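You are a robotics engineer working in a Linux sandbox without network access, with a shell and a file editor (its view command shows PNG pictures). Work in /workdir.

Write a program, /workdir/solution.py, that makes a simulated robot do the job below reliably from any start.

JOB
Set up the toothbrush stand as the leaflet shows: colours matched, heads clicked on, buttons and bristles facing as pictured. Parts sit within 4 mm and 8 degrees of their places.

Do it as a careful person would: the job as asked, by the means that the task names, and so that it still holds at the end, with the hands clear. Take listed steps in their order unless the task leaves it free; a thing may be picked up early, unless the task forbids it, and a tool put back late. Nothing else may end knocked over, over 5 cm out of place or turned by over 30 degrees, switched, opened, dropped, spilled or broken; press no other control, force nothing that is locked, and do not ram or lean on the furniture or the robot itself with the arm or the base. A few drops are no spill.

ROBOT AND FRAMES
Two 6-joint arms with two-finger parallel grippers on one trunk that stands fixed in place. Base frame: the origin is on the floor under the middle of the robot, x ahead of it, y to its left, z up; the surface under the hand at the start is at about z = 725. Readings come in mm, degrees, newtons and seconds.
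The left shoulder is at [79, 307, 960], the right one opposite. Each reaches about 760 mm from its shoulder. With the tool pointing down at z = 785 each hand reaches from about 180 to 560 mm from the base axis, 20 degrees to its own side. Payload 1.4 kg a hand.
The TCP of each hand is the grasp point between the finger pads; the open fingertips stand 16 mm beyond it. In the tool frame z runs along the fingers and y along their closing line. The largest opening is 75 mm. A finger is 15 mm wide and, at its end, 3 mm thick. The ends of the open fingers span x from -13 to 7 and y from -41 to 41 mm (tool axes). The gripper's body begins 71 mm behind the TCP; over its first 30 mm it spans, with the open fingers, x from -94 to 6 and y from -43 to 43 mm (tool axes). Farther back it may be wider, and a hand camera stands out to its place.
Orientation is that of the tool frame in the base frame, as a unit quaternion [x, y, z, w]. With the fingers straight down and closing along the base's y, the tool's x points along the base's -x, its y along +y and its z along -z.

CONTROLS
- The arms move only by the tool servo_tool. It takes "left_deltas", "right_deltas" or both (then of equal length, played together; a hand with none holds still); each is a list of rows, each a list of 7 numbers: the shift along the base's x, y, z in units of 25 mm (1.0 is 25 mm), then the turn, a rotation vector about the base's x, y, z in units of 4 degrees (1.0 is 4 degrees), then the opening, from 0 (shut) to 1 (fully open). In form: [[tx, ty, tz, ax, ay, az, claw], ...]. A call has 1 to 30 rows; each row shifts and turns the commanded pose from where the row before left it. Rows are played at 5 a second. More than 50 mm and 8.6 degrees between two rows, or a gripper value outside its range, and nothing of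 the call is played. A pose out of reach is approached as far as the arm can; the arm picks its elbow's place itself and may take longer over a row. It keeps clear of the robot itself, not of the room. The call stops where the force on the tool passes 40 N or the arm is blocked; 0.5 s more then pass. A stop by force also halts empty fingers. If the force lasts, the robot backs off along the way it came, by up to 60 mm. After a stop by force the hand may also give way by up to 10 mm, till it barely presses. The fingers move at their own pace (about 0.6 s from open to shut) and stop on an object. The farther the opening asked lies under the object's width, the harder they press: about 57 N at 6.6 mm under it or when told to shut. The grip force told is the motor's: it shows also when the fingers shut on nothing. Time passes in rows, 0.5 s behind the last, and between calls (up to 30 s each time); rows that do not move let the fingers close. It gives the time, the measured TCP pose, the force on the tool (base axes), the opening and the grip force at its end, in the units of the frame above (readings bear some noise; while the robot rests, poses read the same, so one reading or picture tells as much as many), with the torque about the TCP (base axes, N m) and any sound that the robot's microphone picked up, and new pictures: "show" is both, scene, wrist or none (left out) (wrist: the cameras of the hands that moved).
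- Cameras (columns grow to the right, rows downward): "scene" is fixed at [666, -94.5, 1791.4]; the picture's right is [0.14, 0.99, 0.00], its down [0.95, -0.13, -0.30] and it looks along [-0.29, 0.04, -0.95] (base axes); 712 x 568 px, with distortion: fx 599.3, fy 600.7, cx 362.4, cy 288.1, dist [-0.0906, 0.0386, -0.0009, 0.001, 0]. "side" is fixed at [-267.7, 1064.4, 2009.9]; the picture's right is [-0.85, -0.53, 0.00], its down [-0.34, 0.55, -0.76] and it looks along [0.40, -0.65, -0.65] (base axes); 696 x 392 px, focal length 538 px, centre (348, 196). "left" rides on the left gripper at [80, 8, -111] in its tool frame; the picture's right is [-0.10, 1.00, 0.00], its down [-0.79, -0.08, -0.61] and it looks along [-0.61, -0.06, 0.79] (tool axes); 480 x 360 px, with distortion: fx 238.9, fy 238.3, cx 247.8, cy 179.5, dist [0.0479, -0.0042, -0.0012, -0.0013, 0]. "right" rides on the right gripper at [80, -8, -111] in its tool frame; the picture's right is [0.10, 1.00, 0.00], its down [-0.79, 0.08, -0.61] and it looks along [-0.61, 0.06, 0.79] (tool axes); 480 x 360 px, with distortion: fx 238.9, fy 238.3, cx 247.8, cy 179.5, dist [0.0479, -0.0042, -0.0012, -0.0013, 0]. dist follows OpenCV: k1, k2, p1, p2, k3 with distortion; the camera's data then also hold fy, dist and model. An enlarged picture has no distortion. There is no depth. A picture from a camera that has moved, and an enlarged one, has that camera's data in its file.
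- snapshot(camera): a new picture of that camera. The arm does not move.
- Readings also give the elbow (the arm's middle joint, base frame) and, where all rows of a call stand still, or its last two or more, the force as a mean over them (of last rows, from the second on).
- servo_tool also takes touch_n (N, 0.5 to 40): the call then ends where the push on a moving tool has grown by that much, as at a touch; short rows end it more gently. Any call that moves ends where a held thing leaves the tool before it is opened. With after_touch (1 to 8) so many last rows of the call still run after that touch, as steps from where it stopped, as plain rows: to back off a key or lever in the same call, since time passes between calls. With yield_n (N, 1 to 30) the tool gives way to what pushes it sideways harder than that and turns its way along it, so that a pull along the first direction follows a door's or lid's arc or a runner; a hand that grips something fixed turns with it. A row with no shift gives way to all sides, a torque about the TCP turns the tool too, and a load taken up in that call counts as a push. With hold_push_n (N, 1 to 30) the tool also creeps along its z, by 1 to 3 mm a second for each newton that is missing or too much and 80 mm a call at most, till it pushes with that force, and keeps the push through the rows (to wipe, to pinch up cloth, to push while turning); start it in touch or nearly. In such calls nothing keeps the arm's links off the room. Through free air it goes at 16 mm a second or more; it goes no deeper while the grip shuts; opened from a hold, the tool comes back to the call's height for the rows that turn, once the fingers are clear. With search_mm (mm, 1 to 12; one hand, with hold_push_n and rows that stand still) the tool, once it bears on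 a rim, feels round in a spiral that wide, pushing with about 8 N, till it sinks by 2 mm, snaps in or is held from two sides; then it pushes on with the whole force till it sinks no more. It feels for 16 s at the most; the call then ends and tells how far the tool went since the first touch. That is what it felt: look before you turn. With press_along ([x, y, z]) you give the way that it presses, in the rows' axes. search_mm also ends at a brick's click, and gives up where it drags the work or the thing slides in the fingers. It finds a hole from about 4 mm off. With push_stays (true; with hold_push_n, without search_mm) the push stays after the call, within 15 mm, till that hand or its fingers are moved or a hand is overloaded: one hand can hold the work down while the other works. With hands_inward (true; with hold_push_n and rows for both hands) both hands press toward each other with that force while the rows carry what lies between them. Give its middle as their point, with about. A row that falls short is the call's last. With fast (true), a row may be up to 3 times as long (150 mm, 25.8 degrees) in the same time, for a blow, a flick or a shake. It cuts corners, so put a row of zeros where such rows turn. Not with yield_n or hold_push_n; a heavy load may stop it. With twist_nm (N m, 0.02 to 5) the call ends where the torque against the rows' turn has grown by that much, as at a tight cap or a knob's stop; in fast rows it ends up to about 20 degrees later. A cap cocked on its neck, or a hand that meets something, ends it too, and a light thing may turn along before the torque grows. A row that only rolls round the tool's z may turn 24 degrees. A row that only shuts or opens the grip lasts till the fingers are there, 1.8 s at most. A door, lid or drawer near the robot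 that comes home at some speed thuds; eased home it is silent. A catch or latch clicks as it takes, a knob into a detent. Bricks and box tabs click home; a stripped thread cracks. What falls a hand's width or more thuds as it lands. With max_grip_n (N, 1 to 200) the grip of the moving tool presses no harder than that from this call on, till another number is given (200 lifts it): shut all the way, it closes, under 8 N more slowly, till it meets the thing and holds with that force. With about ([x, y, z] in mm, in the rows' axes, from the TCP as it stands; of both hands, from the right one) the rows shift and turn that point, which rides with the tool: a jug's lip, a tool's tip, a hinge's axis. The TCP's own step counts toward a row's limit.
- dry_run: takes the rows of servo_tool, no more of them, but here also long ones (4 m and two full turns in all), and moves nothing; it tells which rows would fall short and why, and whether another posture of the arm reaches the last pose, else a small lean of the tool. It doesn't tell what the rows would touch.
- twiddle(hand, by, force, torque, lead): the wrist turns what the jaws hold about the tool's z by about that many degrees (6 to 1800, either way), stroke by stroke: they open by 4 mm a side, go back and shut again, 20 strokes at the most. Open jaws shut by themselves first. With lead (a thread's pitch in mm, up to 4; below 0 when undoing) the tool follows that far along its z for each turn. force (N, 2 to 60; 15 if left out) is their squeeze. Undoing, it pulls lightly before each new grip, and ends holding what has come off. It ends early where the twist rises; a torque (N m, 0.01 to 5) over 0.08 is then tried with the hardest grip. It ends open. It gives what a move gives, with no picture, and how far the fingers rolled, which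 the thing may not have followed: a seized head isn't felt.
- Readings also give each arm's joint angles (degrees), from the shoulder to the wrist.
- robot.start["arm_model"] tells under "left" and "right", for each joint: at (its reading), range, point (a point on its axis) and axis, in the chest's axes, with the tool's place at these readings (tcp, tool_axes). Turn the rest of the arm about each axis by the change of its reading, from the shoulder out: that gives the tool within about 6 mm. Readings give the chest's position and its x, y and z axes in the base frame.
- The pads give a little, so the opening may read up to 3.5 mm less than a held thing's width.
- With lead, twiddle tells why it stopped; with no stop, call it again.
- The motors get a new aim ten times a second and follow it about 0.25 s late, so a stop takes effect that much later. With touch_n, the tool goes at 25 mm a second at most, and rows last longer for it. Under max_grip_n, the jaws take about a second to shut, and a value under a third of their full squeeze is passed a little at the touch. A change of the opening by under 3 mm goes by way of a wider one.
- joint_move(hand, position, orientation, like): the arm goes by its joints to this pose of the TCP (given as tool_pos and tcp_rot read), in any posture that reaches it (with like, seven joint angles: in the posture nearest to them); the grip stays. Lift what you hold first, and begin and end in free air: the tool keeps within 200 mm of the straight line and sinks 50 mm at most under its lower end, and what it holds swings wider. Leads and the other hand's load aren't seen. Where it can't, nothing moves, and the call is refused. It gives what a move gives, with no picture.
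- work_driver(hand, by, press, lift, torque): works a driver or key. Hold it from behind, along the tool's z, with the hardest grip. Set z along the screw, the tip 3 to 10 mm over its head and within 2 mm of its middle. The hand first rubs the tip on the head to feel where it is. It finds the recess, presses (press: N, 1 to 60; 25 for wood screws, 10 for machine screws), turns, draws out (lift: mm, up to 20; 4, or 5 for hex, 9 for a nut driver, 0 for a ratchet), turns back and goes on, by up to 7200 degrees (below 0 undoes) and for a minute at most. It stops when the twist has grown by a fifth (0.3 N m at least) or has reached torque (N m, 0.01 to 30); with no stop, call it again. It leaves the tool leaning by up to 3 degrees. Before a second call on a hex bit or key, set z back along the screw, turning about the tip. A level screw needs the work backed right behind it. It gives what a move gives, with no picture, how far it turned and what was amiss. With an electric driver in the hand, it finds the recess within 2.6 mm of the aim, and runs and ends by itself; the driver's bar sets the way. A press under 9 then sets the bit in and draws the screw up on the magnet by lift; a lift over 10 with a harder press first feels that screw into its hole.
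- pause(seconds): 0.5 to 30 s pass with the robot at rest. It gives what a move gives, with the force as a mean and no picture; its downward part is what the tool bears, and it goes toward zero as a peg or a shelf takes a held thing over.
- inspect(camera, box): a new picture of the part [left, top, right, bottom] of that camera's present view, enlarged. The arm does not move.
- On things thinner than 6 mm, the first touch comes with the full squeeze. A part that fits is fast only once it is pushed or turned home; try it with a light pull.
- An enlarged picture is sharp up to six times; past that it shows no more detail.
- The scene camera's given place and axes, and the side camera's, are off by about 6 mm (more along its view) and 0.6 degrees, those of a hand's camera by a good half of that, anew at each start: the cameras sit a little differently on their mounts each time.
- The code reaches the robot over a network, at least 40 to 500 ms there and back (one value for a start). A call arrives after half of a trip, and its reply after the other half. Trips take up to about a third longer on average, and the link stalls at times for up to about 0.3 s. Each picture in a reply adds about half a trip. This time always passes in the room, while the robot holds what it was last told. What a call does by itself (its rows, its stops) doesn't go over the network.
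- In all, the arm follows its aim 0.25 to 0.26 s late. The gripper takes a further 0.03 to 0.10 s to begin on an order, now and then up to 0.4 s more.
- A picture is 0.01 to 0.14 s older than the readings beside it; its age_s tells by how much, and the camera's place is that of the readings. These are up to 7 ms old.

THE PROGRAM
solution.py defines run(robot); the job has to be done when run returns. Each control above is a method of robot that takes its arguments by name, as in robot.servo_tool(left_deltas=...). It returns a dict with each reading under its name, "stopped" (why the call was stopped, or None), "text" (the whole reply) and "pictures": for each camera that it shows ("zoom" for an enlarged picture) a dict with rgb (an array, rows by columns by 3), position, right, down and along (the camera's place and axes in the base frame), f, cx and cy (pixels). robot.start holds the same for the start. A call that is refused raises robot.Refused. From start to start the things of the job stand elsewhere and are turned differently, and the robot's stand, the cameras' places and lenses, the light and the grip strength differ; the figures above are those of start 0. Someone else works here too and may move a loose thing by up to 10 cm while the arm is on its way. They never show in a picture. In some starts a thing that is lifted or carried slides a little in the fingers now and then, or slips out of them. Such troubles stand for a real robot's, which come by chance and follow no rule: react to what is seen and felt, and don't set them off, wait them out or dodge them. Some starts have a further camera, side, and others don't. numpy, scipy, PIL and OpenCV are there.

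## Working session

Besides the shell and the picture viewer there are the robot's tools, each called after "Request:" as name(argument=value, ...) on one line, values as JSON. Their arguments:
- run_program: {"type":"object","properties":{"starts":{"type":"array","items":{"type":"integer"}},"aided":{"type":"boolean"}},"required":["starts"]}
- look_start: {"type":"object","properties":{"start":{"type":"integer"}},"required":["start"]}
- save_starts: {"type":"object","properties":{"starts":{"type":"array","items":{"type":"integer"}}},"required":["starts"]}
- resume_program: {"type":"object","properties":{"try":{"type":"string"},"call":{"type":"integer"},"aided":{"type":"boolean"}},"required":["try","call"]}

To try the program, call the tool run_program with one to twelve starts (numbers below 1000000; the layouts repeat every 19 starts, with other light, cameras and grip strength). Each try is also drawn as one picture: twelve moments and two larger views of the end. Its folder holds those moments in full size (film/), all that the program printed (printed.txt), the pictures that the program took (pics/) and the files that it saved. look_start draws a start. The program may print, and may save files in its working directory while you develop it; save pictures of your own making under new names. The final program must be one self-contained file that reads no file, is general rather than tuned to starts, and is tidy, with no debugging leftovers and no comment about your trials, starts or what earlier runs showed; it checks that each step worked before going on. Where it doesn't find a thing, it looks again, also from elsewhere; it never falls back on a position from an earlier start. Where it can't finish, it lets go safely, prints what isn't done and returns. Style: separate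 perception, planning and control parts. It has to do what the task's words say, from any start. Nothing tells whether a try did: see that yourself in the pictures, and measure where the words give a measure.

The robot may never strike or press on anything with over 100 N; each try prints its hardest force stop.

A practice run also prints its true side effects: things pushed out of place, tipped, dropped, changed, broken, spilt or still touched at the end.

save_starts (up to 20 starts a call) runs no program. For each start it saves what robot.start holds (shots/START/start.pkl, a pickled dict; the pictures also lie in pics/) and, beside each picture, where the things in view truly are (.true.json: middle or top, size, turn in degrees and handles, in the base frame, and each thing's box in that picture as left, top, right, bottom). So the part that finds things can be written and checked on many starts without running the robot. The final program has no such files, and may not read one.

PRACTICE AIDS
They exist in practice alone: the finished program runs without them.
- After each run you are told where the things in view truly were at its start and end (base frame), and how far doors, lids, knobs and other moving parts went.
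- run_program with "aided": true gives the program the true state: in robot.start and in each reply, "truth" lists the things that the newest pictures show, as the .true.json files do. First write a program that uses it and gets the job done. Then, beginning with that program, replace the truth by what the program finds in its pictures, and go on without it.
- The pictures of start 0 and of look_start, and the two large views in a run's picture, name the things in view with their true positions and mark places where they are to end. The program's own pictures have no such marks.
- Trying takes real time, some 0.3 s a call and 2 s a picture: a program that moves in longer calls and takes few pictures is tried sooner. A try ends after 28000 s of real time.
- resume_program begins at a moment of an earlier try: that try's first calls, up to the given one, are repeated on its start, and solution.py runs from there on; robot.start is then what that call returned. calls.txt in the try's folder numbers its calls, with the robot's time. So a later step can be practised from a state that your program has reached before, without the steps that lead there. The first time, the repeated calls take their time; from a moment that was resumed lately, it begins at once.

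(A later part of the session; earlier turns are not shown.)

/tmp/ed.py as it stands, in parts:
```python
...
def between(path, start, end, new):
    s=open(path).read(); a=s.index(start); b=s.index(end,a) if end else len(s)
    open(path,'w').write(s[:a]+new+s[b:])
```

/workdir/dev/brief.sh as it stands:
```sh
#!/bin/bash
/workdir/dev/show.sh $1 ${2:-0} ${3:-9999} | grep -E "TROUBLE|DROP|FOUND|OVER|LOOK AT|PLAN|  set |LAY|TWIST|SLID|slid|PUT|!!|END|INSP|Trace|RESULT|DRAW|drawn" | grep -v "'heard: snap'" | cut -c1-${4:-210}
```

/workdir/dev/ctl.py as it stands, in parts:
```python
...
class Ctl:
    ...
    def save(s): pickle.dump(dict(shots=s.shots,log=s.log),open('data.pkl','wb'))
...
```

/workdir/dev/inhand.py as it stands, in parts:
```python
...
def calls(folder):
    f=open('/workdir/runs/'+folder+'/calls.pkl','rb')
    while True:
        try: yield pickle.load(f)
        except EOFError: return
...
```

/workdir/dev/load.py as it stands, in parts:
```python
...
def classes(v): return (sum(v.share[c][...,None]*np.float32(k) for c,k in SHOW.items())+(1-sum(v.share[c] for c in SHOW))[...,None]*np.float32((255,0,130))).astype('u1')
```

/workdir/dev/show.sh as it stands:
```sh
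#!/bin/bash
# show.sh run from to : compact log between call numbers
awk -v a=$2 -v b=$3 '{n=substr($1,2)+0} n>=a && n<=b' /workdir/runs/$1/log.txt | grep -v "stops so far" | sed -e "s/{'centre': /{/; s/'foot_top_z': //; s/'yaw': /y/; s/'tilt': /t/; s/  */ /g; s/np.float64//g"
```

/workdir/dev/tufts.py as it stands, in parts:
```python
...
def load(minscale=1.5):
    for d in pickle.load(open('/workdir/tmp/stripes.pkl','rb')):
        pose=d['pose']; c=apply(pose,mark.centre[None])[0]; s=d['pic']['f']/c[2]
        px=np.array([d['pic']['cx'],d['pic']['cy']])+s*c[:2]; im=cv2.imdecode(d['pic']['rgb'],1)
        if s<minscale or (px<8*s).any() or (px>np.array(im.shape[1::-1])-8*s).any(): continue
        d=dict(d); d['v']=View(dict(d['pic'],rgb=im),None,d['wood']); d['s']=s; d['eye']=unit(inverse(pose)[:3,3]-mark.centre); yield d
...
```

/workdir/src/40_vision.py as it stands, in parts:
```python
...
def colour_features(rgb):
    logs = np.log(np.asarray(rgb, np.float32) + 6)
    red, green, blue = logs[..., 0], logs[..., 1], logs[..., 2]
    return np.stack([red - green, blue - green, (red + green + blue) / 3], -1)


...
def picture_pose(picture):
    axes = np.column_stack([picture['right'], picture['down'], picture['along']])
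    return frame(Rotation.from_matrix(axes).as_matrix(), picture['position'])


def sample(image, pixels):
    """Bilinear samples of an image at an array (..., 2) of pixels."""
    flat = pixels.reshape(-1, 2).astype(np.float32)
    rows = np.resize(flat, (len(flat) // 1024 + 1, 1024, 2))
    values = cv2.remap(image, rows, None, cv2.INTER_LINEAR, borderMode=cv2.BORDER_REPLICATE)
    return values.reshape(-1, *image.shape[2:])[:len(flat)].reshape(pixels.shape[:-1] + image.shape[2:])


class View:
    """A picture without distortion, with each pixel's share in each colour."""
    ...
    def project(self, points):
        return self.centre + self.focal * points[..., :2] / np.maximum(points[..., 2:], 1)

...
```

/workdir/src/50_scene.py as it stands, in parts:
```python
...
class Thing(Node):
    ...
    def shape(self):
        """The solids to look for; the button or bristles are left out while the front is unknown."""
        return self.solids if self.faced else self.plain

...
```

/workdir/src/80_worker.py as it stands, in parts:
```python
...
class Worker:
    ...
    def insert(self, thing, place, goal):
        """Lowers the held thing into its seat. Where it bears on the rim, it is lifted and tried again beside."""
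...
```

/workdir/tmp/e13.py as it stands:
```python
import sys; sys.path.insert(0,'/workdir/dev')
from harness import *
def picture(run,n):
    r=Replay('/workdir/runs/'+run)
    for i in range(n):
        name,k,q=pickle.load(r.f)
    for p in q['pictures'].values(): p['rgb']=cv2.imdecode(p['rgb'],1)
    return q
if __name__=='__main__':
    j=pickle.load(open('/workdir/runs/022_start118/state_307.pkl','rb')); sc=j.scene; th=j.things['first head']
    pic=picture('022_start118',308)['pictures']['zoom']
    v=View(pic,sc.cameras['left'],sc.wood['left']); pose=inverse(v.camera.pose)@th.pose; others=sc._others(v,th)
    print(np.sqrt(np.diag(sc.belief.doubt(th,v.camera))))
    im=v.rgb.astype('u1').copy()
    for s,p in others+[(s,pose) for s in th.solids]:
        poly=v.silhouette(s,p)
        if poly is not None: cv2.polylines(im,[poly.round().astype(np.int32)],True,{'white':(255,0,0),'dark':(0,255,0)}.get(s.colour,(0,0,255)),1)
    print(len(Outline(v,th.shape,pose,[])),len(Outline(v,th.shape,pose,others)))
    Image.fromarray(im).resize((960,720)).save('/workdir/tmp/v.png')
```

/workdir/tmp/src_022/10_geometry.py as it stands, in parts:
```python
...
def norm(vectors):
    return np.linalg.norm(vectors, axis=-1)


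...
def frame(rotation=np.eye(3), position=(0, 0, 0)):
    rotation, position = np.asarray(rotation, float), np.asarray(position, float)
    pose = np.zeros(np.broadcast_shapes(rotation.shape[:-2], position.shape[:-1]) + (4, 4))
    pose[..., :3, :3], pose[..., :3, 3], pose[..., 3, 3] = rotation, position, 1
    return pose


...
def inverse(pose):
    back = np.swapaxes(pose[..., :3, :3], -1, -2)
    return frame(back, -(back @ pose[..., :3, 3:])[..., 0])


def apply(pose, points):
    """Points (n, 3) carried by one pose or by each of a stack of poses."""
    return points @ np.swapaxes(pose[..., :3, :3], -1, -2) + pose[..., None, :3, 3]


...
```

```bash
cd /workdir; dev/brief.sh 023_start118 0 9999 200 | tail -90
```

```text
[366 806s] !! ['right hand out of reach, approached as far as the arm can: row 7 (row 7: the arm would meet the other arm; short by 13.0 mm and 0.0 degrees)']
[368 806s] LOOK AT first head [ 0.28 -0.89 0.36] [442. 105. 903.] lean0 y-108 sd 1.8 {[432.0, 118.0, 903.0], y-108.0, t1, [867.0, 938.0]}
[368 806s] PLAN second head 1.0 right hd29 t30 at[ 553. -201. 758.] 1s 
[369 812s] !! ['right hand out of reach, approached as far as the arm can: row 2 (row 2: the arm would meet the other arm; short by 20.0 mm and 0.0 degrees)']
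[369 812s] TROUBLE in approach : the arm fell short of its way
[370 812s] PLAN second head 1.0 right hd29 t30 at[ 553. -201. 758.] 1s 
[403 891s] PUT second head rel [ 0.1 -0.1 -0.1] rot [-0.1 0.1 -1.4] sd [0.2 0.4 0.3] 2.0 {[418.0, 65.0, 903.0], y-107.0, t0, [867.0, 938.0]}
[404 891s] PLAN third head 0.7 right hd30 t20 at[ 579. -244. 758.] 1s 
[440 962s] PUT third head rel [ 0.1 -0.2 -0.4] rot [-0.5 0.2 0.8] sd [0.2 0.3 0.4] 2.0 {[403.0, 12.0, 903.0], y-104.0, t0, [867.0, 938.0]}
[441 962s] PLAN dispenser 1.3 left hd-118 t-10 at[603. 243. 786.] 2s 
[462 1021s] !! stopped in row 14 (left hand): the held thing left the tool; the commanded pose is now the measured one ['heard: thud', 'stopped in row 14 (left hand): the held thing left the tool; the
[462 1021s] TROUBLE in approach : stopped in row 14 (left hand): the held thing left the tool; the commanded pose is now the measured one
[468 1035s] LOOK AT dispenser [-0.11 0.56 -0.82] [625. -9. 737.] lean91 y30 sd 2.6 {[617.0, 7.0, 738.0], y-148.0, t91, [717.0, 758.0]}
[468 1035s] FOUND dispenser [625. -9. 737.] lean91 y30 {[617.0, 7.0, 738.0], y-148.0, t91, [717.0, 758.0]}
[468 1035s] PLAN dispenser 21.0 left hd-60 t39 at[615. 7. 743.] 1s [624. -9. 737.] lean91 y30
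[482 1057s] LAY 1.0 hd-100 t40 at[513. -28. 743.] 3s
[494 1083s] PUT dispenser rel [-1.5 -0.4 2.1] rot [ 1.1 -0.2 0.8] sd [1.3 0.5 1.3] 2.5 {[503.0, -33.0, 738.0], y172.0, t91, [717.0, 758.0]}
[495 1083s] PLAN dispenser 3.7 right hd80 t31 at[502. -82. 744.] 2s [508. -46. 738.] lean91 y-10
[517 1139s] !! stopped in row 13 (right hand): the held thing left the tool; the commanded pose is now the measured one ['stopped in row 13 (right hand): the held thing left the tool; the commanded po
[517 1139s] TROUBLE in approach : stopped in row 13 (right hand): the held thing left the tool; the commanded pose is now the measured one
[523 1155s] LOOK AT dispenser [-0.37 0.72 0.59] [484. -70. 738.] lean91 y-26 sd 2.9 {[479.0, -56.0, 738.0], y155.0, t91, [717.0, 758.0]}
[523 1155s] FOUND dispenser [484. -70. 738.] lean91 y-26 {[479.0, -56.0, 738.0], y155.0, t91, [717.0, 758.0]}
[523 1155s] PLAN dispenser 3.5 right hd64 t51 at[484. -71. 741.] 2s [484. -70. 738.] lean91 y-26
[551 1215s] PUT dispenser rel [-0.2 0. 0.8] rot [0. 0.1 0.7] sd [0.2 0.2 0.6] 3.2 {[391.0, -41.0, 795.0], y5.0, t0, [737.0, 853.0]}
[552 1215s] PLAN beaker 0.0 right hd-6 t20 at[ 470. -370. 800.] 2s 
[567 1253s] !! stopped in row 9 (right hand): the held thing left the tool; the commanded pose is now the measured one ['stopped in row 9 (right hand): the held thing left the tool; the commanded pose
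[567 1253s] TROUBLE in move : stopped in row 9 (right hand): the held thing left the tool; the commanded pose is now the measured one
[573 1272s] LOOK AT beaker [0.67 0.72 0.18] [ 374. -105. 769.] lean67 y-166 sd 3.2 {[373.0, -105.0, 778.0], y67.0, t6, [737.0, 819.0]}
[576 1287s] LOOK AT beaker [0.01 0.57 0.82] [ 379. -122. 774.] lean63 y-159 sd 2.4 {[373.0, -105.0, 778.0], y67.0, t6, [737.0, 819.0]}
[580 1306s] LOOK AT beaker [0.1 0.8 0.59] [ 371. -117. 772.] lean102 y70 sd 3.1 {[373.0, -105.0, 778.0], y67.0, t6, [737.0, 819.0]}
[580 1306s] FOUND beaker [ 371. -117. 772.] lean102 y70 {[373.0, -105.0, 778.0], y67.0, t6, [737.0, 819.0]}
[580 1306s] PLAN beaker 3.3 right hd-22 t-33 at[ 389. -123. 768.] 2s [ 371. -117. 772.] lean102 y70
[586 1327s] TROUBLE in grasp : the beaker is not where it was
[591 1336s] LOOK AT beaker [-0.09 0.65 -0.76] [ 390. -113. 758.] lean121 y108 sd 3.7 {[373.0, -105.0, 778.0], y67.0, t6, [737.0, 819.0]}
[594 1350s] LOOK AT beaker [ 0.18 0.49 -0.85] [ 425. -123. 767.] lean96 y87 sd 3.1 {[373.0, -105.0, 778.0], y67.0, t6, [737.0, 819.0]}
[598 1371s] LOOK AT beaker [0.29 0.61 0.73] [ 376. -120. 775.] lean0 y-2 sd 5.3 {[373.0, -105.0, 778.0], y67.0, t6, [737.0, 819.0]}
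[598 1371s] FOUND beaker [ 376. -120. 775.] lean0 y-2 {[373.0, -105.0, 778.0], y67.0, t6, [737.0, 819.0]}
[598 1371s] PLAN beaker 0.0 left hd-62 t20 at[ 376. -120. 812.] 8s 
[607 1411s] TROUBLE in grasp : the beaker is not where it was
[612 1425s] LOOK AT beaker [-0.02 0.38 0.93] [ 377. -121. 766.] lean65 y-146 sd 2.8 {[373.0, -105.0, 778.0], y67.0, t6, [737.0, 819.0]}
[612 1425s] FOUND beaker [ 377. -121. 766.] lean65 y-146 {[373.0, -105.0, 778.0], y67.0, t6, [737.0, 819.0]}
[612 1425s] PLAN beaker 4.4 right hd-53 t5 at[ 374. -117. 768.] 2s [ 377. -121. 766.] lean65 y-146
[621 1458s] TROUBLE in grasp : the beaker is not where it was
[626 1472s] LOOK AT beaker [-0.02 0.79 0.62] [ 388. -111. 763.] lean83 y-62 sd 3.8 {[373.0, -105.0, 778.0], y67.0, t6, [737.0, 819.0]}
[629 1482s] LOOK AT beaker [-0.5 0.87 -0.01] [ 388. -111. 763.] lean83 y-62 sd 3.9 {[373.0, -105.0, 778.0], y67.0, t6, [737.0, 819.0]}
[632 1494s] LOOK AT beaker [-0.02 0.77 0.64] [ 375. -116. 778.] lean107 y-114 sd 2.9 {[373.0, -105.0, 778.0], y67.0, t6, [737.0, 819.0]}
[632 1494s] FOUND beaker [ 375. -116. 778.] lean107 y-114 {[373.0, -105.0, 778.0], y67.0, t6, [737.0, 819.0]}
[632 1494s] PLAN beaker 3.1 right hd157 t-37 at[ 358. -109. 772.] 4s [ 375. -116. 778.] lean107 y-114
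[638 1520s] TROUBLE in grasp : the beaker is not where it was
[643 1534s] INSPECT ['beaker']
[648 1549s] LOOK AT beaker [0.01 0.9 0.44] [ 380. -116. 772.] lean106 y-50 sd 3.5 {[373.0, -105.0, 778.0], y67.0, t6, [737.0, 819.0]}
[648 1549s] LOOK AT beaker None [ 380. -116. 772.] lean106 y-50 sd 3.5 {[373.0, -105.0, 778.0], y67.0, t6, [737.0, 819.0]}
[648 1549s] LOOK AT beaker None [ 380. -116. 772.] lean106 y-50 sd 3.5 {[373.0, -105.0, 778.0], y67.0, t6, [737.0, 819.0]}
[651 1571s] OVER beaker [ 371. -100. 765.] lean72 y-162 {[373.0, -105.0, 778.0], y67.0, t6, [737.0, 819.0]}
[656 1588s] LOOK AT beaker [-0.05 0.84 0.54] [ 382. -123. 771.] lean104 y-134 sd 3.1 {[373.0, -105.0, 778.0], y67.0, t6, [737.0, 819.0]}
[660 1604s] LOOK AT beaker [-0.06 0.95 -0.31] [ 382. -123. 771.] lean104 y-134 sd 3.2 {[373.0, -105.0, 778.0], y67.0, t6, [737.0, 819.0]}
[663 1617s] LOOK AT beaker [-0.58 0.81 -0.09] [ 382. -123. 771.] lean104 y-134 sd 3.2 {[373.0, -105.0, 778.0], y67.0, t6, [737.0, 819.0]}
[678 1655s] FOUND beaker [ 382. -128. 764.] lean97 y-155 {[373.0, -105.0, 778.0], y67.0, t6, [737.0, 819.0]}
[681 1665s] LOOK AT first head [-0.03 -0.81 0.59] [443. 104. 903.] lean0 y-109 sd 1.7 {[432.0, 118.0, 903.0], y-108.0, t0, [867.0, 938.0]}
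[684 1674s] LOOK AT second head [-0.03 -0.83 0.56] [427. 51. 903.] lean0 y-108 sd 1.8 {[418.0, 65.0, 903.0], y-107.0, t0, [867.0, 938.0]}
[687 1686s] LOOK AT third head [ 0.02 -0.81 0.59] [412. -2. 903.] lean1 y-106 sd 3.6 {[403.0, 12.0, 903.0], y-104.0, t0, [867.0, 938.0]}
[690 1698s] LOOK AT third head [ 0.01 -0.98 0.2 ] [412. -2. 903.] lean1 y-106 sd 3.5 {[403.0, 12.0, 903.0], y-104.0, t0, [867.0, 938.0]}
[693 1710s] LOOK AT third head [ 0.03 -0.69 0.73] [412. -2. 903.] lean1 y-105 sd 1.7 {[403.0, 12.0, 903.0], y-104.0, t0, [867.0, 938.0]}
[693 1710s] PLAN beaker 5.3 right hd-61 t18 at[ 376. -115. 779.] 2s [ 381. -121. 776.] lean69 y-146
[702 1743s] TROUBLE in grasp : the beaker is not where it was
[704 1743s] LOOK AT beaker None [ 377. -114. 775.] lean63 y-137 sd 3.2 {[373.0, -105.0, 778.0], y67.0, t6, [737.0, 819.0]}
[704 1743s] LOOK AT beaker None [ 377. -114. 775.] lean63 y-137 sd 3.2 {[373.0, -105.0, 778.0], y67.0, t6, [737.0, 819.0]}
[704 1743s] LOOK AT beaker None [ 377. -114. 775.] lean63 y-137 sd 3.2 {[373.0, -105.0, 778.0], y67.0, t6, [737.0, 819.0]}
[707 1772s] OVER beaker [ 377. -114. 775.] lean62 y-137 {[373.0, -105.0, 778.0], y67.0, t6, [737.0, 819.0]}
[707 1772s] FOUND beaker [ 377. -114. 775.] lean62 y-137 {[373.0, -105.0, 778.0], y67.0, t6, [737.0, 819.0]}
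[707 1772s] PLAN beaker 4.3 left hd-84 t22 at[ 375. -107. 780.] 3s [ 377. -114. 775.] lean62 y-137
[714 1797s] TROUBLE in grasp : the beaker is not where it was
[716 1797s] LOOK AT beaker None [ 378. -116. 776.] lean65 y-140 sd 3.4 {[373.0, -105.0, 778.0], y67.0, t6, [737.0, 819.0]}
[716 1797s] LOOK AT beaker None [ 378. -116. 776.] lean65 y-140 sd 3.4 {[373.0, -105.0, 778.0], y67.0, t6, [737.0, 819.0]}
[716 1797s] LOOK AT beaker None [ 378. -116. 776.] lean65 y-140 sd 3.4 {[373.0, -105.0, 778.0], y67.0, t6, [737.0, 819.0]}
[719 1829s] OVER beaker [ 378. -115. 775.] lean65 y-139 {[373.0, -105.0, 778.0], y67.0, t6, [737.0, 819.0]}
[719 1829s] FOUND beaker [ 378. -115. 775.] lean65 y-139 {[373.0, -105.0, 778.0], y67.0, t6, [737.0, 819.0]}
[719 1829s] PLAN beaker 4.9 right hd-76 t-5 at[371. -88. 788.] 3s [ 378. -115. 775.] lean65 y-139
[726 1851s] TROUBLE in grasp : the beaker is not where it was
[728 1851s] LOOK AT beaker None [ 377. -116. 776.] lean62 y-129 sd 3.0 {[373.0, -105.0, 778.0], y67.0, t6, [737.0, 819.0]}
[728 1851s] LOOK AT beaker None [ 377. -116. 776.] lean62 y-129 sd 3.0 {[373.0, -105.0, 778.0], y67.0, t6, [737.0, 819.0]}
[728 1851s] LOOK AT beaker None [ 377. -116. 776.] lean62 y-129 sd 3.0 {[373.0, -105.0, 778.0], y67.0, t6, [737.0, 819.0]}
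[731 1873s] OVER beaker [ 376. -113. 774.] lean62 y-129 {[373.0, -105.0, 778.0], y67.0, t6, [737.0, 819.0]}
[731 1873s] FOUND beaker [ 376. -113. 774.] lean62 y-129 {[373.0, -105.0, 778.0], y67.0, t6, [737.0, 819.0]}
[731 1873s] PLAN beaker 6.1 left hd-83 t22 at[ 374. -105. 778.] 3s [ 376. -113. 774.] lean62 y-129
[743 1908s] !! stopped in row 6 (left hand): the held thing left the tool; the commanded pose is now the measured one ['stopped in row 6 (left hand): the held thing left the tool; the commanded pose i
[743 1908s] TROUBLE in move : stopped in row 6 (left hand): the held thing left the tool; the commanded pose is now the measured one
[745 1910s] PLAN beaker 4.4 right hd116 t-1 at[355. -93. 792.] 3s [ 371. -118. 782.] lean72 y-123
[755 1957s] TROUBLE in grasp : the beaker is not where it was
[758 1969s] END cpu 751
```

```bash
cd /workdir; for s in 133 131 143; do echo == $s; dev/brief.sh 023_start$s 0 9999 200 | grep -A7 -B3 -E "TROUBLE"; done
```

```text
== 133
[118 263s] LOOK AT purple handle [ 0.12 -0.92 0.37] [370. -76. 811.] lean0 y-77 sd 0.8 {[376.0, -69.0, 811.0], y-78.0, t0, [737.0, 885.0]}
[118 263s] PLAN green ring 1.3 right hd-20 t20 at[ 321. -422. 744.] 1s 
[139 312s] !! stopped in row 19 (right hand): the held thing left the tool; the commanded pose is now the measured one ['stopped in row 19 (right hand): the held thing left the tool; the commanded pos
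[139 312s] TROUBLE in approach : stopped in row 19 (right hand): the held thing left the tool; the commanded pose is now the measured one
[145 322s] LOOK AT green ring [-0.7 -0.23 0.68] [ 398. -309. 737.] lean0 y0 sd 5.1 {[404.0, -302.0, 737.0], y-126.0, t0, [733.0, 741.0]}
[145 322s] FOUND green ring [ 398. -309. 737.] lean0 y0 {[404.0, -302.0, 737.0], y-126.0, t0, [733.0, 741.0]}
[145 322s] PLAN green ring 1.4 right hd-10 t30 at[ 395. -309. 751.] 1s 
[189 401s] PUT green ring rel [-0.3 -0.2 -0.3] rot [-0. 0. -3.2] sd [0.4 0.2 0.3] 4.7 {[354.0, 38.0, 863.0], y-73.0, t0, [859.0, 867.0]}
[190 401s] PLAN orange ring 1.4 right hd-31 t20 at[ 302. -324. 743.] 1s 
[223 476s] PUT orange ring rel [-0.3 -0.3 -0.2] rot [-0. -0.1 -0.3] sd [0.3 0.2 0.4] 4.8 {[365.0, -15.0, 863.0], y-147.0, t0, [859.0, 867.0]}
[224 476s] PLAN purple ring 1.2 right hd-6 t20 at[ 583. -404. 744.] 0s 
== 131
[74 175s] PLAN purple handle 0.3 left hd-25 t30 at[382. 196. 839.] 1s 
[110 255s] PUT purple handle rel [-0.2 -0. 0.1] rot [-0.1 0.1 0. ] sd [0.2 0.3 0.4] 0.8 {[418.0, -133.0, 811.0], y-98.0, t0, [737.0, 885.0]}
[111 255s] PLAN green ring 1.3 right hd1 t20 at[ 552. -266. 743.] 0s 
[116 270s] TROUBLE in align : the work has shifted
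[122 285s] LOOK AT green ring [-0.55 0.54 0.64] [ 591. -177. 729.] lean0 y1 sd 4.9 {[586.0, -178.0, 729.0], y-163.0, t0, [725.0, 733.0]}
[125 296s] LOOK AT green ring [ 0.03 -0.71 0.71] [ 591. -177. 729.] lean0 y0 sd 5.0 {[586.0, -178.0, 729.0], y-163.0, t0, [725.0, 733.0]}
[125 296s] FOUND green ring [ 591. -177. 729.] lean0 y0 {[586.0, -178.0, 729.0], y-163.0, t0, [725.0, 733.0]}
[125 296s] PLAN green ring 1.3 right hd50 t20 at[ 590. -178. 744.] 0s 
[160 377s] PUT green ring rel [-0.3 0.1 0. ] rot [-0. -0.1 0.4] sd [0.3 0.3 0.4] 4.6 {[433.0, -23.0, 863.0], y178.0, t0, [859.0, 867.0]}
[161 377s] PLAN orange ring 1.3 right hd-10 t20 at[ 585. -400. 744.] 0s 
[203 468s] PUT orange ring rel [-0.1 -0.3 0. ] rot [ 0. 0. -0.6] sd [0.3 0.2 0.4] 4.7 {[427.0, -79.0, 863.0], y-157.0, t0, [859.0, 867.0]}
== 143
[183 440s] LOOK AT purple handle [-0. -0.94 0.33] [398. -40. 811.] lean0 y-23 sd 0.9 {[399.0, -46.0, 811.0], y-23.0, t0, [737.0, 885.0]}
[183 440s] PLAN green ring 1.3 right hd-18 t20 at[ 455. -428. 744.] 1s 
[198 472s] !! stopped in row 15 (right hand): the held thing left the tool; the commanded pose is now the measured one ['heard: thud', 'stopped in row 15 (right hand): the held thing left the tool; th
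[198 472s] TROUBLE in approach : stopped in row 15 (right hand): the held thing left the tool; the commanded pose is now the measured one
[203 480s] LOOK AT rack [-0.12 -0.62 0.77] [ 368. -320. 737.] lean0 y-92 sd 0.1 {[369.0, -324.0, 736.0], y-92.0, t0, [725.0, 747.0]}
[203 480s] FOUND rack [ 368. -320. 737.] lean0 y-92 {[369.0, -324.0, 736.0], y-92.0, t0, [725.0, 747.0]}
[206 491s] LOOK AT holder [0.1 0.33 0.94] [316. 195. 736.] lean1 y72 sd 0.1 {[319.0, 189.0, 735.0], y-108.0, t0, [725.0, 745.0]}
[206 491s] FOUND holder [316. 195. 736.] lean1 y72 {[319.0, 189.0, 735.0], y-108.0, t0, [725.0, 745.0]}
[207 491s] FOUND green ring [ 464. -296. 729.] lean0 y-0 {[465.0, -300.0, 729.0], y70.0, t0, [725.0, 733.0]}
[210 497s] LOOK AT first head [ 0.18 -0.82 0.55] [ 398. -271. 769.] lean0 y-92 sd 1.1 {[396.0, -275.0, 768.0], y-92.0, t0, [733.0, 804.0]}
[210 497s] FOUND first head [ 398. -271. 769.] lean0 y-92 {[396.0, -275.0, 768.0], y-92.0, t0, [733.0, 804.0]}
```

```bash
cd /workdir; sed -n '/^\[19[5-9] /p;/^\[20[0-9] /p' runs/023_start143/log.txt | cut -c1-260; echo; sed -n '/^\[56[0-9] /p;/^\[57[0-3] /p' runs/023_start118/log.txt | cut -c1-260; for s in 130 120 116 118 133 131 143 144; do echo $s $(grep -c MISS runs/023_start$s/log.txt) $(grep -c "LOOK AT" runs/023_start$s/log.txt) $(grep -c "TWIST" runs/023_start$s/log.txt) $(grep -c "aligned" runs/023_start$s/log.txt) $(tail -1 runs/023_start$s/log.txt); done
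```

```text
[195 459s]       see right z grring:102/1.00/0
[195 459s]   lifted hd-20 t20 at[-0.  0. 19.] plan hd-20 t20 at[-1.  1. 19.] {'centre': [456.0, -433.0, 755.0], 'yaw': 63.0, 'tilt': 0, 'foot_top_z': [751.0, 759.0]}
[195 459s]   set 0.1 ('green handle', 'hd48 t20 at[294.   2. 878.]', 90) 0s
[198 472s]    !! stopped in row 15 (right hand): the held thing left the tool; the commanded pose is now the measured one ['heard: thud', 'stopped in row 15 (right hand): the held thing left the tool; the commanded pose is now the measured one']
[198 472s] TROUBLE in approach : stopped in row 15 (right hand): the held thing left the tool; the commanded pose is now the measured one
[198 472s] Trouble: stopped in row 15 (right hand): the held thing left the tool; the commanded pose is now the measured one.
[200 473s]       see scene  stan:232/0.75/1w disp:113/0.22/1 MISS rack:93/0.00/0 MISS beak:75/0.95/0 grhand:64/0.84/0 puhand:62/0.84/1 orhand:60/0.82/0 hold:110/0.03/8w MISS fihead:17/0.71/3w MISS orring:18/0.83/0w - puring:15/1.00/0 - sehead:7/0.14/32w -
[202 480s]       see right  rack:87/1.00/1 stan:29/0.72/0w beak:30/0.97/1 sehead:78/0.94/0 fihead:79/0.94/1 puring:50/0.96/1 orring:33/1.00/0 thhead:11/0.55/0 -
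[203 480s]       see right z rack:87/1.00/3 fihead:151/0.93/0 sehead:148/0.97/0 grring:53/1.00/4 beak:11/0.91/0 - thhead:29/0.97/0
[203 480s] LOOK AT rack [-0.12 -0.62  0.77] [ 368. -320.  737.] lean0 y-92 sd 0.1 {'centre': [369.0, -324.0, 736.0], 'yaw': -92.0, 'tilt': 0, 'foot_top_z': [725.0, 747.0]}
[203 480s] FOUND rack [ 368. -320.  737.] lean0 y-92 {'centre': [369.0, -324.0, 736.0], 'yaw': -92.0, 'tilt': 0, 'foot_top_z': [725.0, 747.0]}
[205 491s]       see left  disp:39/0.95/0 hold:84/1.00/2 stan:25/1.00/1
[206 491s]       see left z disp:59/0.95/1 hold:86/1.00/1 stan:18/1.00/1 -
[206 491s] LOOK AT holder [0.1  0.33 0.94] [316. 195. 736.] lean1 y72 sd 0.1 {'centre': [319.0, 189.0, 735.0], 'yaw': -108.0, 'tilt': 0, 'foot_top_z': [725.0, 745.0]}
[206 491s] FOUND holder [316. 195. 736.] lean1 y72 {'centre': [319.0, 189.0, 735.0], 'yaw': -108.0, 'tilt': 0, 'foot_top_z': [725.0, 745.0]}
[207 491s]       see scene z beak:87/0.85/5 fihead:94/0.48/9w MISS rack:52/0.00/0 MISS sehead:51/0.41/2w MISS grring:104/0.98/5 thhead:51/0.37/5w MISS
[207 491s] FOUND green ring [ 464. -296.  729.] lean0 y-0 {'centre': [465.0, -300.0, 729.0], 'yaw': 70.0, 'tilt': 0, 'foot_top_z': [725.0, 733.0]}
[209 497s]       see right  rack:106/0.99/2 stan:76/0.71/1w beak:67/0.97/0 sehead:81/0.90/1 fihead:78/0.86/0 orring:32/1.00/1 grring:24/1.00/0w thhead:15/1.00/0 -

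[561 1237s]       see right z beak:120/0.98/2 rack:17/0.88/1 -
[561 1237s]     aligned [0.1 0.  0. ] [-0.2  0.  -0. ] 
[562 1240s]   gripped beaker w 50.5 in hand 
[564 1242s]       see right z beak:118/0.95/3 rack:21/0.95/1
[564 1242s]   lifted hd-10 t19 at[ 2. -0. 74.] plan hd-10 t20 at[ 0.  0. 75.] {'centre': [466.0, -354.0, 787.0], 'yaw': -5.0, 'tilt': 0, 'foot_top_z': [749.0, 825.0]}
[564 1242s]   set 0.0 ('stand', 'hd54 t19 at[ 379. -115.  810.]', 170) 0s
[566 1248s]       see right  stan:141/0.89/3 disp:131/0.95/3 beak:120/0.98/0 rack:96/1.00/1 puhand:27/0.93/0 hold:49/1.00/2 orhand:10/0.90/0 - thhead:17/0.94/0 -
[567 1253s]    !! stopped in row 9 (right hand): the held thing left the tool; the commanded pose is now the measured one ['stopped in row 9 (right hand): the held thing left the tool; the commanded pose is now the measured one']
[567 1253s] TROUBLE in move : stopped in row 9 (right hand): the held thing left the tool; the commanded pose is now the measured one
[567 1253s] Trouble: stopped in row 9 (right hand): the held thing left the tool; the commanded pose is now the measured one.
[569 1254s]       see scene  stan:168/0.82/4 rack:118/1.00/0 disp:85/0.80/2 puhand:40/1.00/0 orhand:39/0.92/4 grhand:34/0.94/0 sehead:55/0.87/1 hold:53/0.98/1 fihead:50/0.88/0 thhead:28/0.96/1
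[570 1254s]       see scene z stan:235/0.85/12 disp:215/0.93/2 beak:73/0.84/13 puhand:36/1.00/0 rack:16/0.88/2 - orhand:14/1.00/6 -
[572 1272s]       see right  stan:163/0.97/2 beak:77/0.30/21w - rack:78/0.99/7 orhand:53/0.96/3 grhand:53/0.89/1 puhand:27/1.00/2 disp:15/1.00/0 - sehead:21/1.00/1 thhead:3/1.00/0 - fihead:6/1.00/1 - hold:18/0.94/0 - orring:11/1.00/1w -
[573 1272s]       see right z stan:201/0.80/1w beak:62/0.15/3 - rack:39/1.00/5 puhand:30/0.87/2 disp:30/1.00/1 orhand:8/1.00/1 -
[573 1272s] LOOK AT beaker [0.67 0.72 0.18] [ 374. -105.  769.] lean67 y-166 sd 3.2 {'centre': [373.0, -105.0, 778.0], 'yaw': 67.0, 'tilt': 6, 'foot_top_z': [737.0, 819.0]}
130 0 4 0 59 [550 1210s] END cpu 351
120 1 5 0 58 [529 1166s] END cpu 374
116 0 7 1 54 [524 1206s] END cpu 366
118 6 35 0 78 [758 1969s] END cpu 751
133 0 8 0 54 [529 1132s] END cpu 361
131 1 7 0 51 [497 1154s] END cpu 290
143 21 54 1 55 [665 1551s] END cpu 647
144 5 13 0 51 [555 1037s] END cpu 354
```

```bash
cd /workdir/tmp; grep -E "see (scene|side)" ../runs/023_start143/log.txt | head -8 | cut -c1-250; python - <<'EOF'
from e13 import *
f=open('/workdir/runs/023_start143/views.pkl','rb')
while True:
    v=pickle.load(f)
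    if v['n']==200: break
print(v['wood'],np.exp(v['wood'][2]))
p=picture('023_start143',200)['pictures']['scene']
V=View(p,None,v['wood'])
Image.fromarray(np.hstack([V.rgb.astype('u1'),classes(V)])).save('v.png')
for name in ('rack','holder','dispenser'):
    P=v['things'][name][2]; px=V.project(apply(inverse(v['cam'])@P,np.array([[20,0,8 if name!='dispenser' else 70],[32,-12,8 if name!='dispenser' else 80]])))
    print(name,px,sample(V.rgb,px),sample(V.features,px))
EOF
```

```text
[0 0s]       see scene  
[12 25s]       see scene  stan:278/0.78/0 disp:113/0.22/0 MISS rack:101/0.00/0 MISS orhand:77/0.81/0 beak:76/0.96/0 puhand:76/0.79/0 grhand:74/0.86/0 hold:89/0.00/0 MISS fihead:19/0.58/4w MISS sehead:23/0.65/1w MISS thhead:33/0.33/2w MISS orring:18/0
[13 25s]       see side  stan:216/0.92/2 rack:83/1.00/1 beak:45/0.98/1 disp:37/1.00/1 orhand:36/0.97/4 puhand:35/0.94/1 grhand:33/0.97/1 hold:80/0.96/1 thhead:22/0.82/1 fihead:18/0.78/1w sehead:18/0.78/2w - puring:12/1.00/1 - grring:12/1.00/1 - orrin
[45 94s]       see scene  stan:262/0.76/1w disp:112/0.22/0w MISS rack:99/0.00/0 MISS orhand:77/0.81/1 beak:74/0.95/0 puhand:77/0.79/0w grhand:64/0.80/4 hold:93/0.03/5w MISS fihead:18/0.50/3w MISS sehead:24/0.54/18w MISS thhead:32/0.31/3w MISS orring:
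[52 123s]       see scene  stan:261/0.75/1w disp:113/0.19/0 MISS rack:99/0.00/0 MISS orhand:78/0.81/0 beak:74/0.96/0 puhand:76/0.79/1 grhand:64/0.84/1 hold:94/0.03/6w MISS fihead:20/0.75/3w MISS sehead:24/0.62/26w MISS thhead:32/0.31/2w MISS orring:1
[53 123s]       see scene z stan:286/0.98/0 disp:233/0.18/0 MISS orhand:113/0.81/0 puhand:110/0.85/2 grhand:94/0.84/0 hold:101/0.03/6w MISS
[54 123s]       see side z stan:357/0.96/3 disp:148/0.96/5 orhand:106/0.99/2 puhand:93/0.95/2 grhand:78/0.94/1 hold:104/1.00/5
[82 182s]       see scene  stan:261/0.78/1w disp:113/0.25/0 MISS rack:98/0.00/0 MISS orhand:80/0.80/0 puhand:79/0.80/0w beak:75/0.96/0 grhand:53/0.92/5 hold:93/0.03/8w MISS fihead:18/0.56/9w MISS sehead:23/0.52/33w MISS thhead:32/0.31/3w MISS orring:
[ 0.15 -0.16  4.77] 118.326805
rack [[288.19 286.12]
 [290.89 280.57]] [[138.71 129.43 116.53]
 [215.16 197.19 181.53]] [[-0.08  0.06  0.11]
 [-0.07  0.08  0.49]]
holder [[534.37 490.67]
 [530.64 501.18]] [[ 50.9   39.51  29.02]
 [129.   109.97  90.83]] [[ 0.06 -0.09 -0.89]
 [ 0.   -0.02 -0.03]]
dispenser [[431.87 475.98]
 [418.24 468.41]] [[164.71 130.05  98.48]
 [160.32 124.2   91.4 ]] [[ 0.08 -0.1   0.12]
 [ 0.09 -0.13  0.08]]
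```

View /workdir/tmp/v.png

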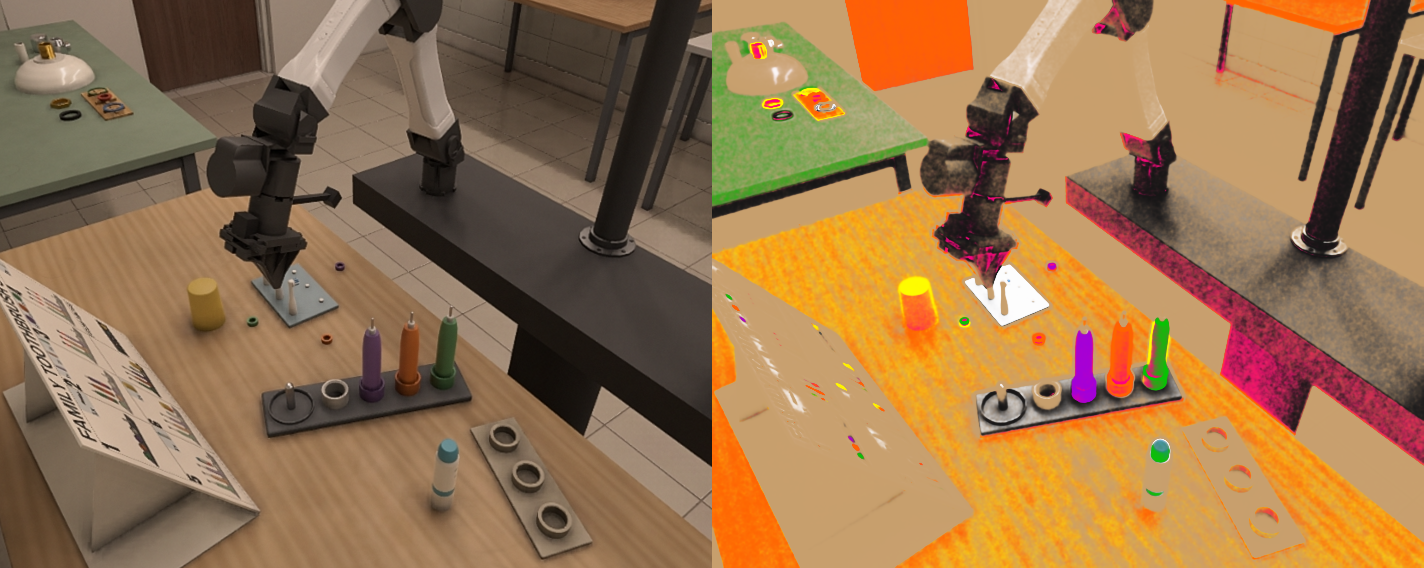

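```bash
cd /workdir; python - <<'EOF'
import sys; sys.path.insert(0,'/workdir/dev')
from ed import *
V='/workdir/src/40_vision.py'
between(V,"def wood_colour(pictures):","def sample(image",'''def picture_pose(picture):
    axes = np.column_stack([picture['right'], picture['down'], picture['along']])
    return frame(Rotation.from_matrix(axes).as_matrix(), picture['position'])


def table_colours(picture):
    """The colours of the pixels that look at where the table is in front of the robot."""
    pose, rgb = picture_pose(picture), picture['rgb'][::4, ::4]
    rows, columns = 4 * np.indices(rgb.shape[:2])
    rays = np.stack([columns - picture['cx'], rows - picture['cy'], np.full(rows.shape, picture['f'])], -1) @ pose[:3, :3].T
    points = pose[:3, 3] + rays * (TABLE_Z - pose[2, 3]) / rays[..., 2:].clip(None, -1)
    return colour_features(rgb[(np.abs(points[..., :2] - (450, 0)) < (230, 500)).all(-1)])


def wood_colour(pictures):
    """The commonest warm colour on the table: its wood, which serves as the white balance."""
    features = np.vstack([table_colours(picture) for picture in pictures])
    features = features[features[:, 2] > 4.0]
    if len(features) < 500:
        return None
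    warmth = features[:, 0] - features[:, 1]
    warm = features[warmth > np.percentile(warmth, 75) - 0.15]
    colour = np.median(warm, 0)
    for _ in range(5):
        colour = np.median(warm[np.argsort(norm((warm - colour) * (1, 1, 0.1)))[:len(warm) // 2 + 1]], 0)
    return colour


''')
EOF
cat > tmp/e21.py <<'EOF'
import sys; sys.path.insert(0,'/workdir/dev')
from harness import *
def old(pictures):
    features = np.vstack([colour_features(picture['rgb'][::4, ::4]).reshape(-1, 3) for picture in pictures])
    warm = features[(features[:, 0] - features[:, 1] > 0.24) & (features[:, 2] > 4.0)]
    if not len(warm): return None
    colour = np.median(warm, 0)
    for _ in range(5):
        colour = np.median(warm[np.argsort(norm((warm - colour) * (1, 1, 0.1)))[:len(warm) // 2 + 1]], 0)
    return colour
D=[];A=[]
def cmp(tag,pics):
    a,b=old(pics),wood_colour(pics)
    if a is None or b is None: print(tag,a,b); return
    D.append(b-a); A.append(b)
    if (np.abs(b-a)>(0.02,0.02,0.12)).any(): print(tag,a,b)
for d in sorted(glob.glob('/workdir/shots/*/start.pkl')):
    s=pickle.load(open(d,'rb'))
    for c,p in s['pictures'].items(): cmp((d.split('/')[3],c),[p])
seen=set()
for d in sorted(glob.glob('/workdir/runs/0[12]*/calls.pkl'))[::-1]:
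    n=d.split('start')[1]
    if n in seen: continue
    seen.add(n); f=open(d,'rb'); P={}
    for i in range(14):
        try: r=pickle.load(f)[2]
        except EOFError: break
        for c,p in r['pictures'].items():
            if c!='zoom': p['rgb']=cv2.imdecode(p['rgb'],1); P.setdefault(c,[]).append(p); cmp((d.split('/')[3],c,len(P[c])),P[c])
D=np.array(D);A=np.array(A); print(len(D),np.median(D,0),np.percentile(np.abs(D),90,axis=0)); print(A.min(0),A.max(0),np.percentile(A[:,0]-A[:,1],[0,5,50,95,100]))
EOF
python tmp/e21.py
```

```text
('33', 'side') [ 0.06 -0.19  5.04] [ 0.05 -0.16  5.12]
('023_start143', 'scene', 2) [ 0.15 -0.16  4.77] [ 0.25 -0.31  4.83]
('023_start130', 'side', 2) [ 0.1  -0.18  4.93] [ 0.1  -0.16  4.96]
('015_start33', 'side', 1) [ 0.06 -0.19  5.04] [ 0.05 -0.16  5.12]
('015_start33', 'side', 2) [ 0.06 -0.19  5.04] [ 0.05 -0.16  5.13]
513 [-0.  0. -0.] [0.   0.01 0.02]
[ 0.05 -0.37  4.69] [ 0.25 -0.16  5.33] [0.21 0.32 0.42 0.52 0.6 ]
```

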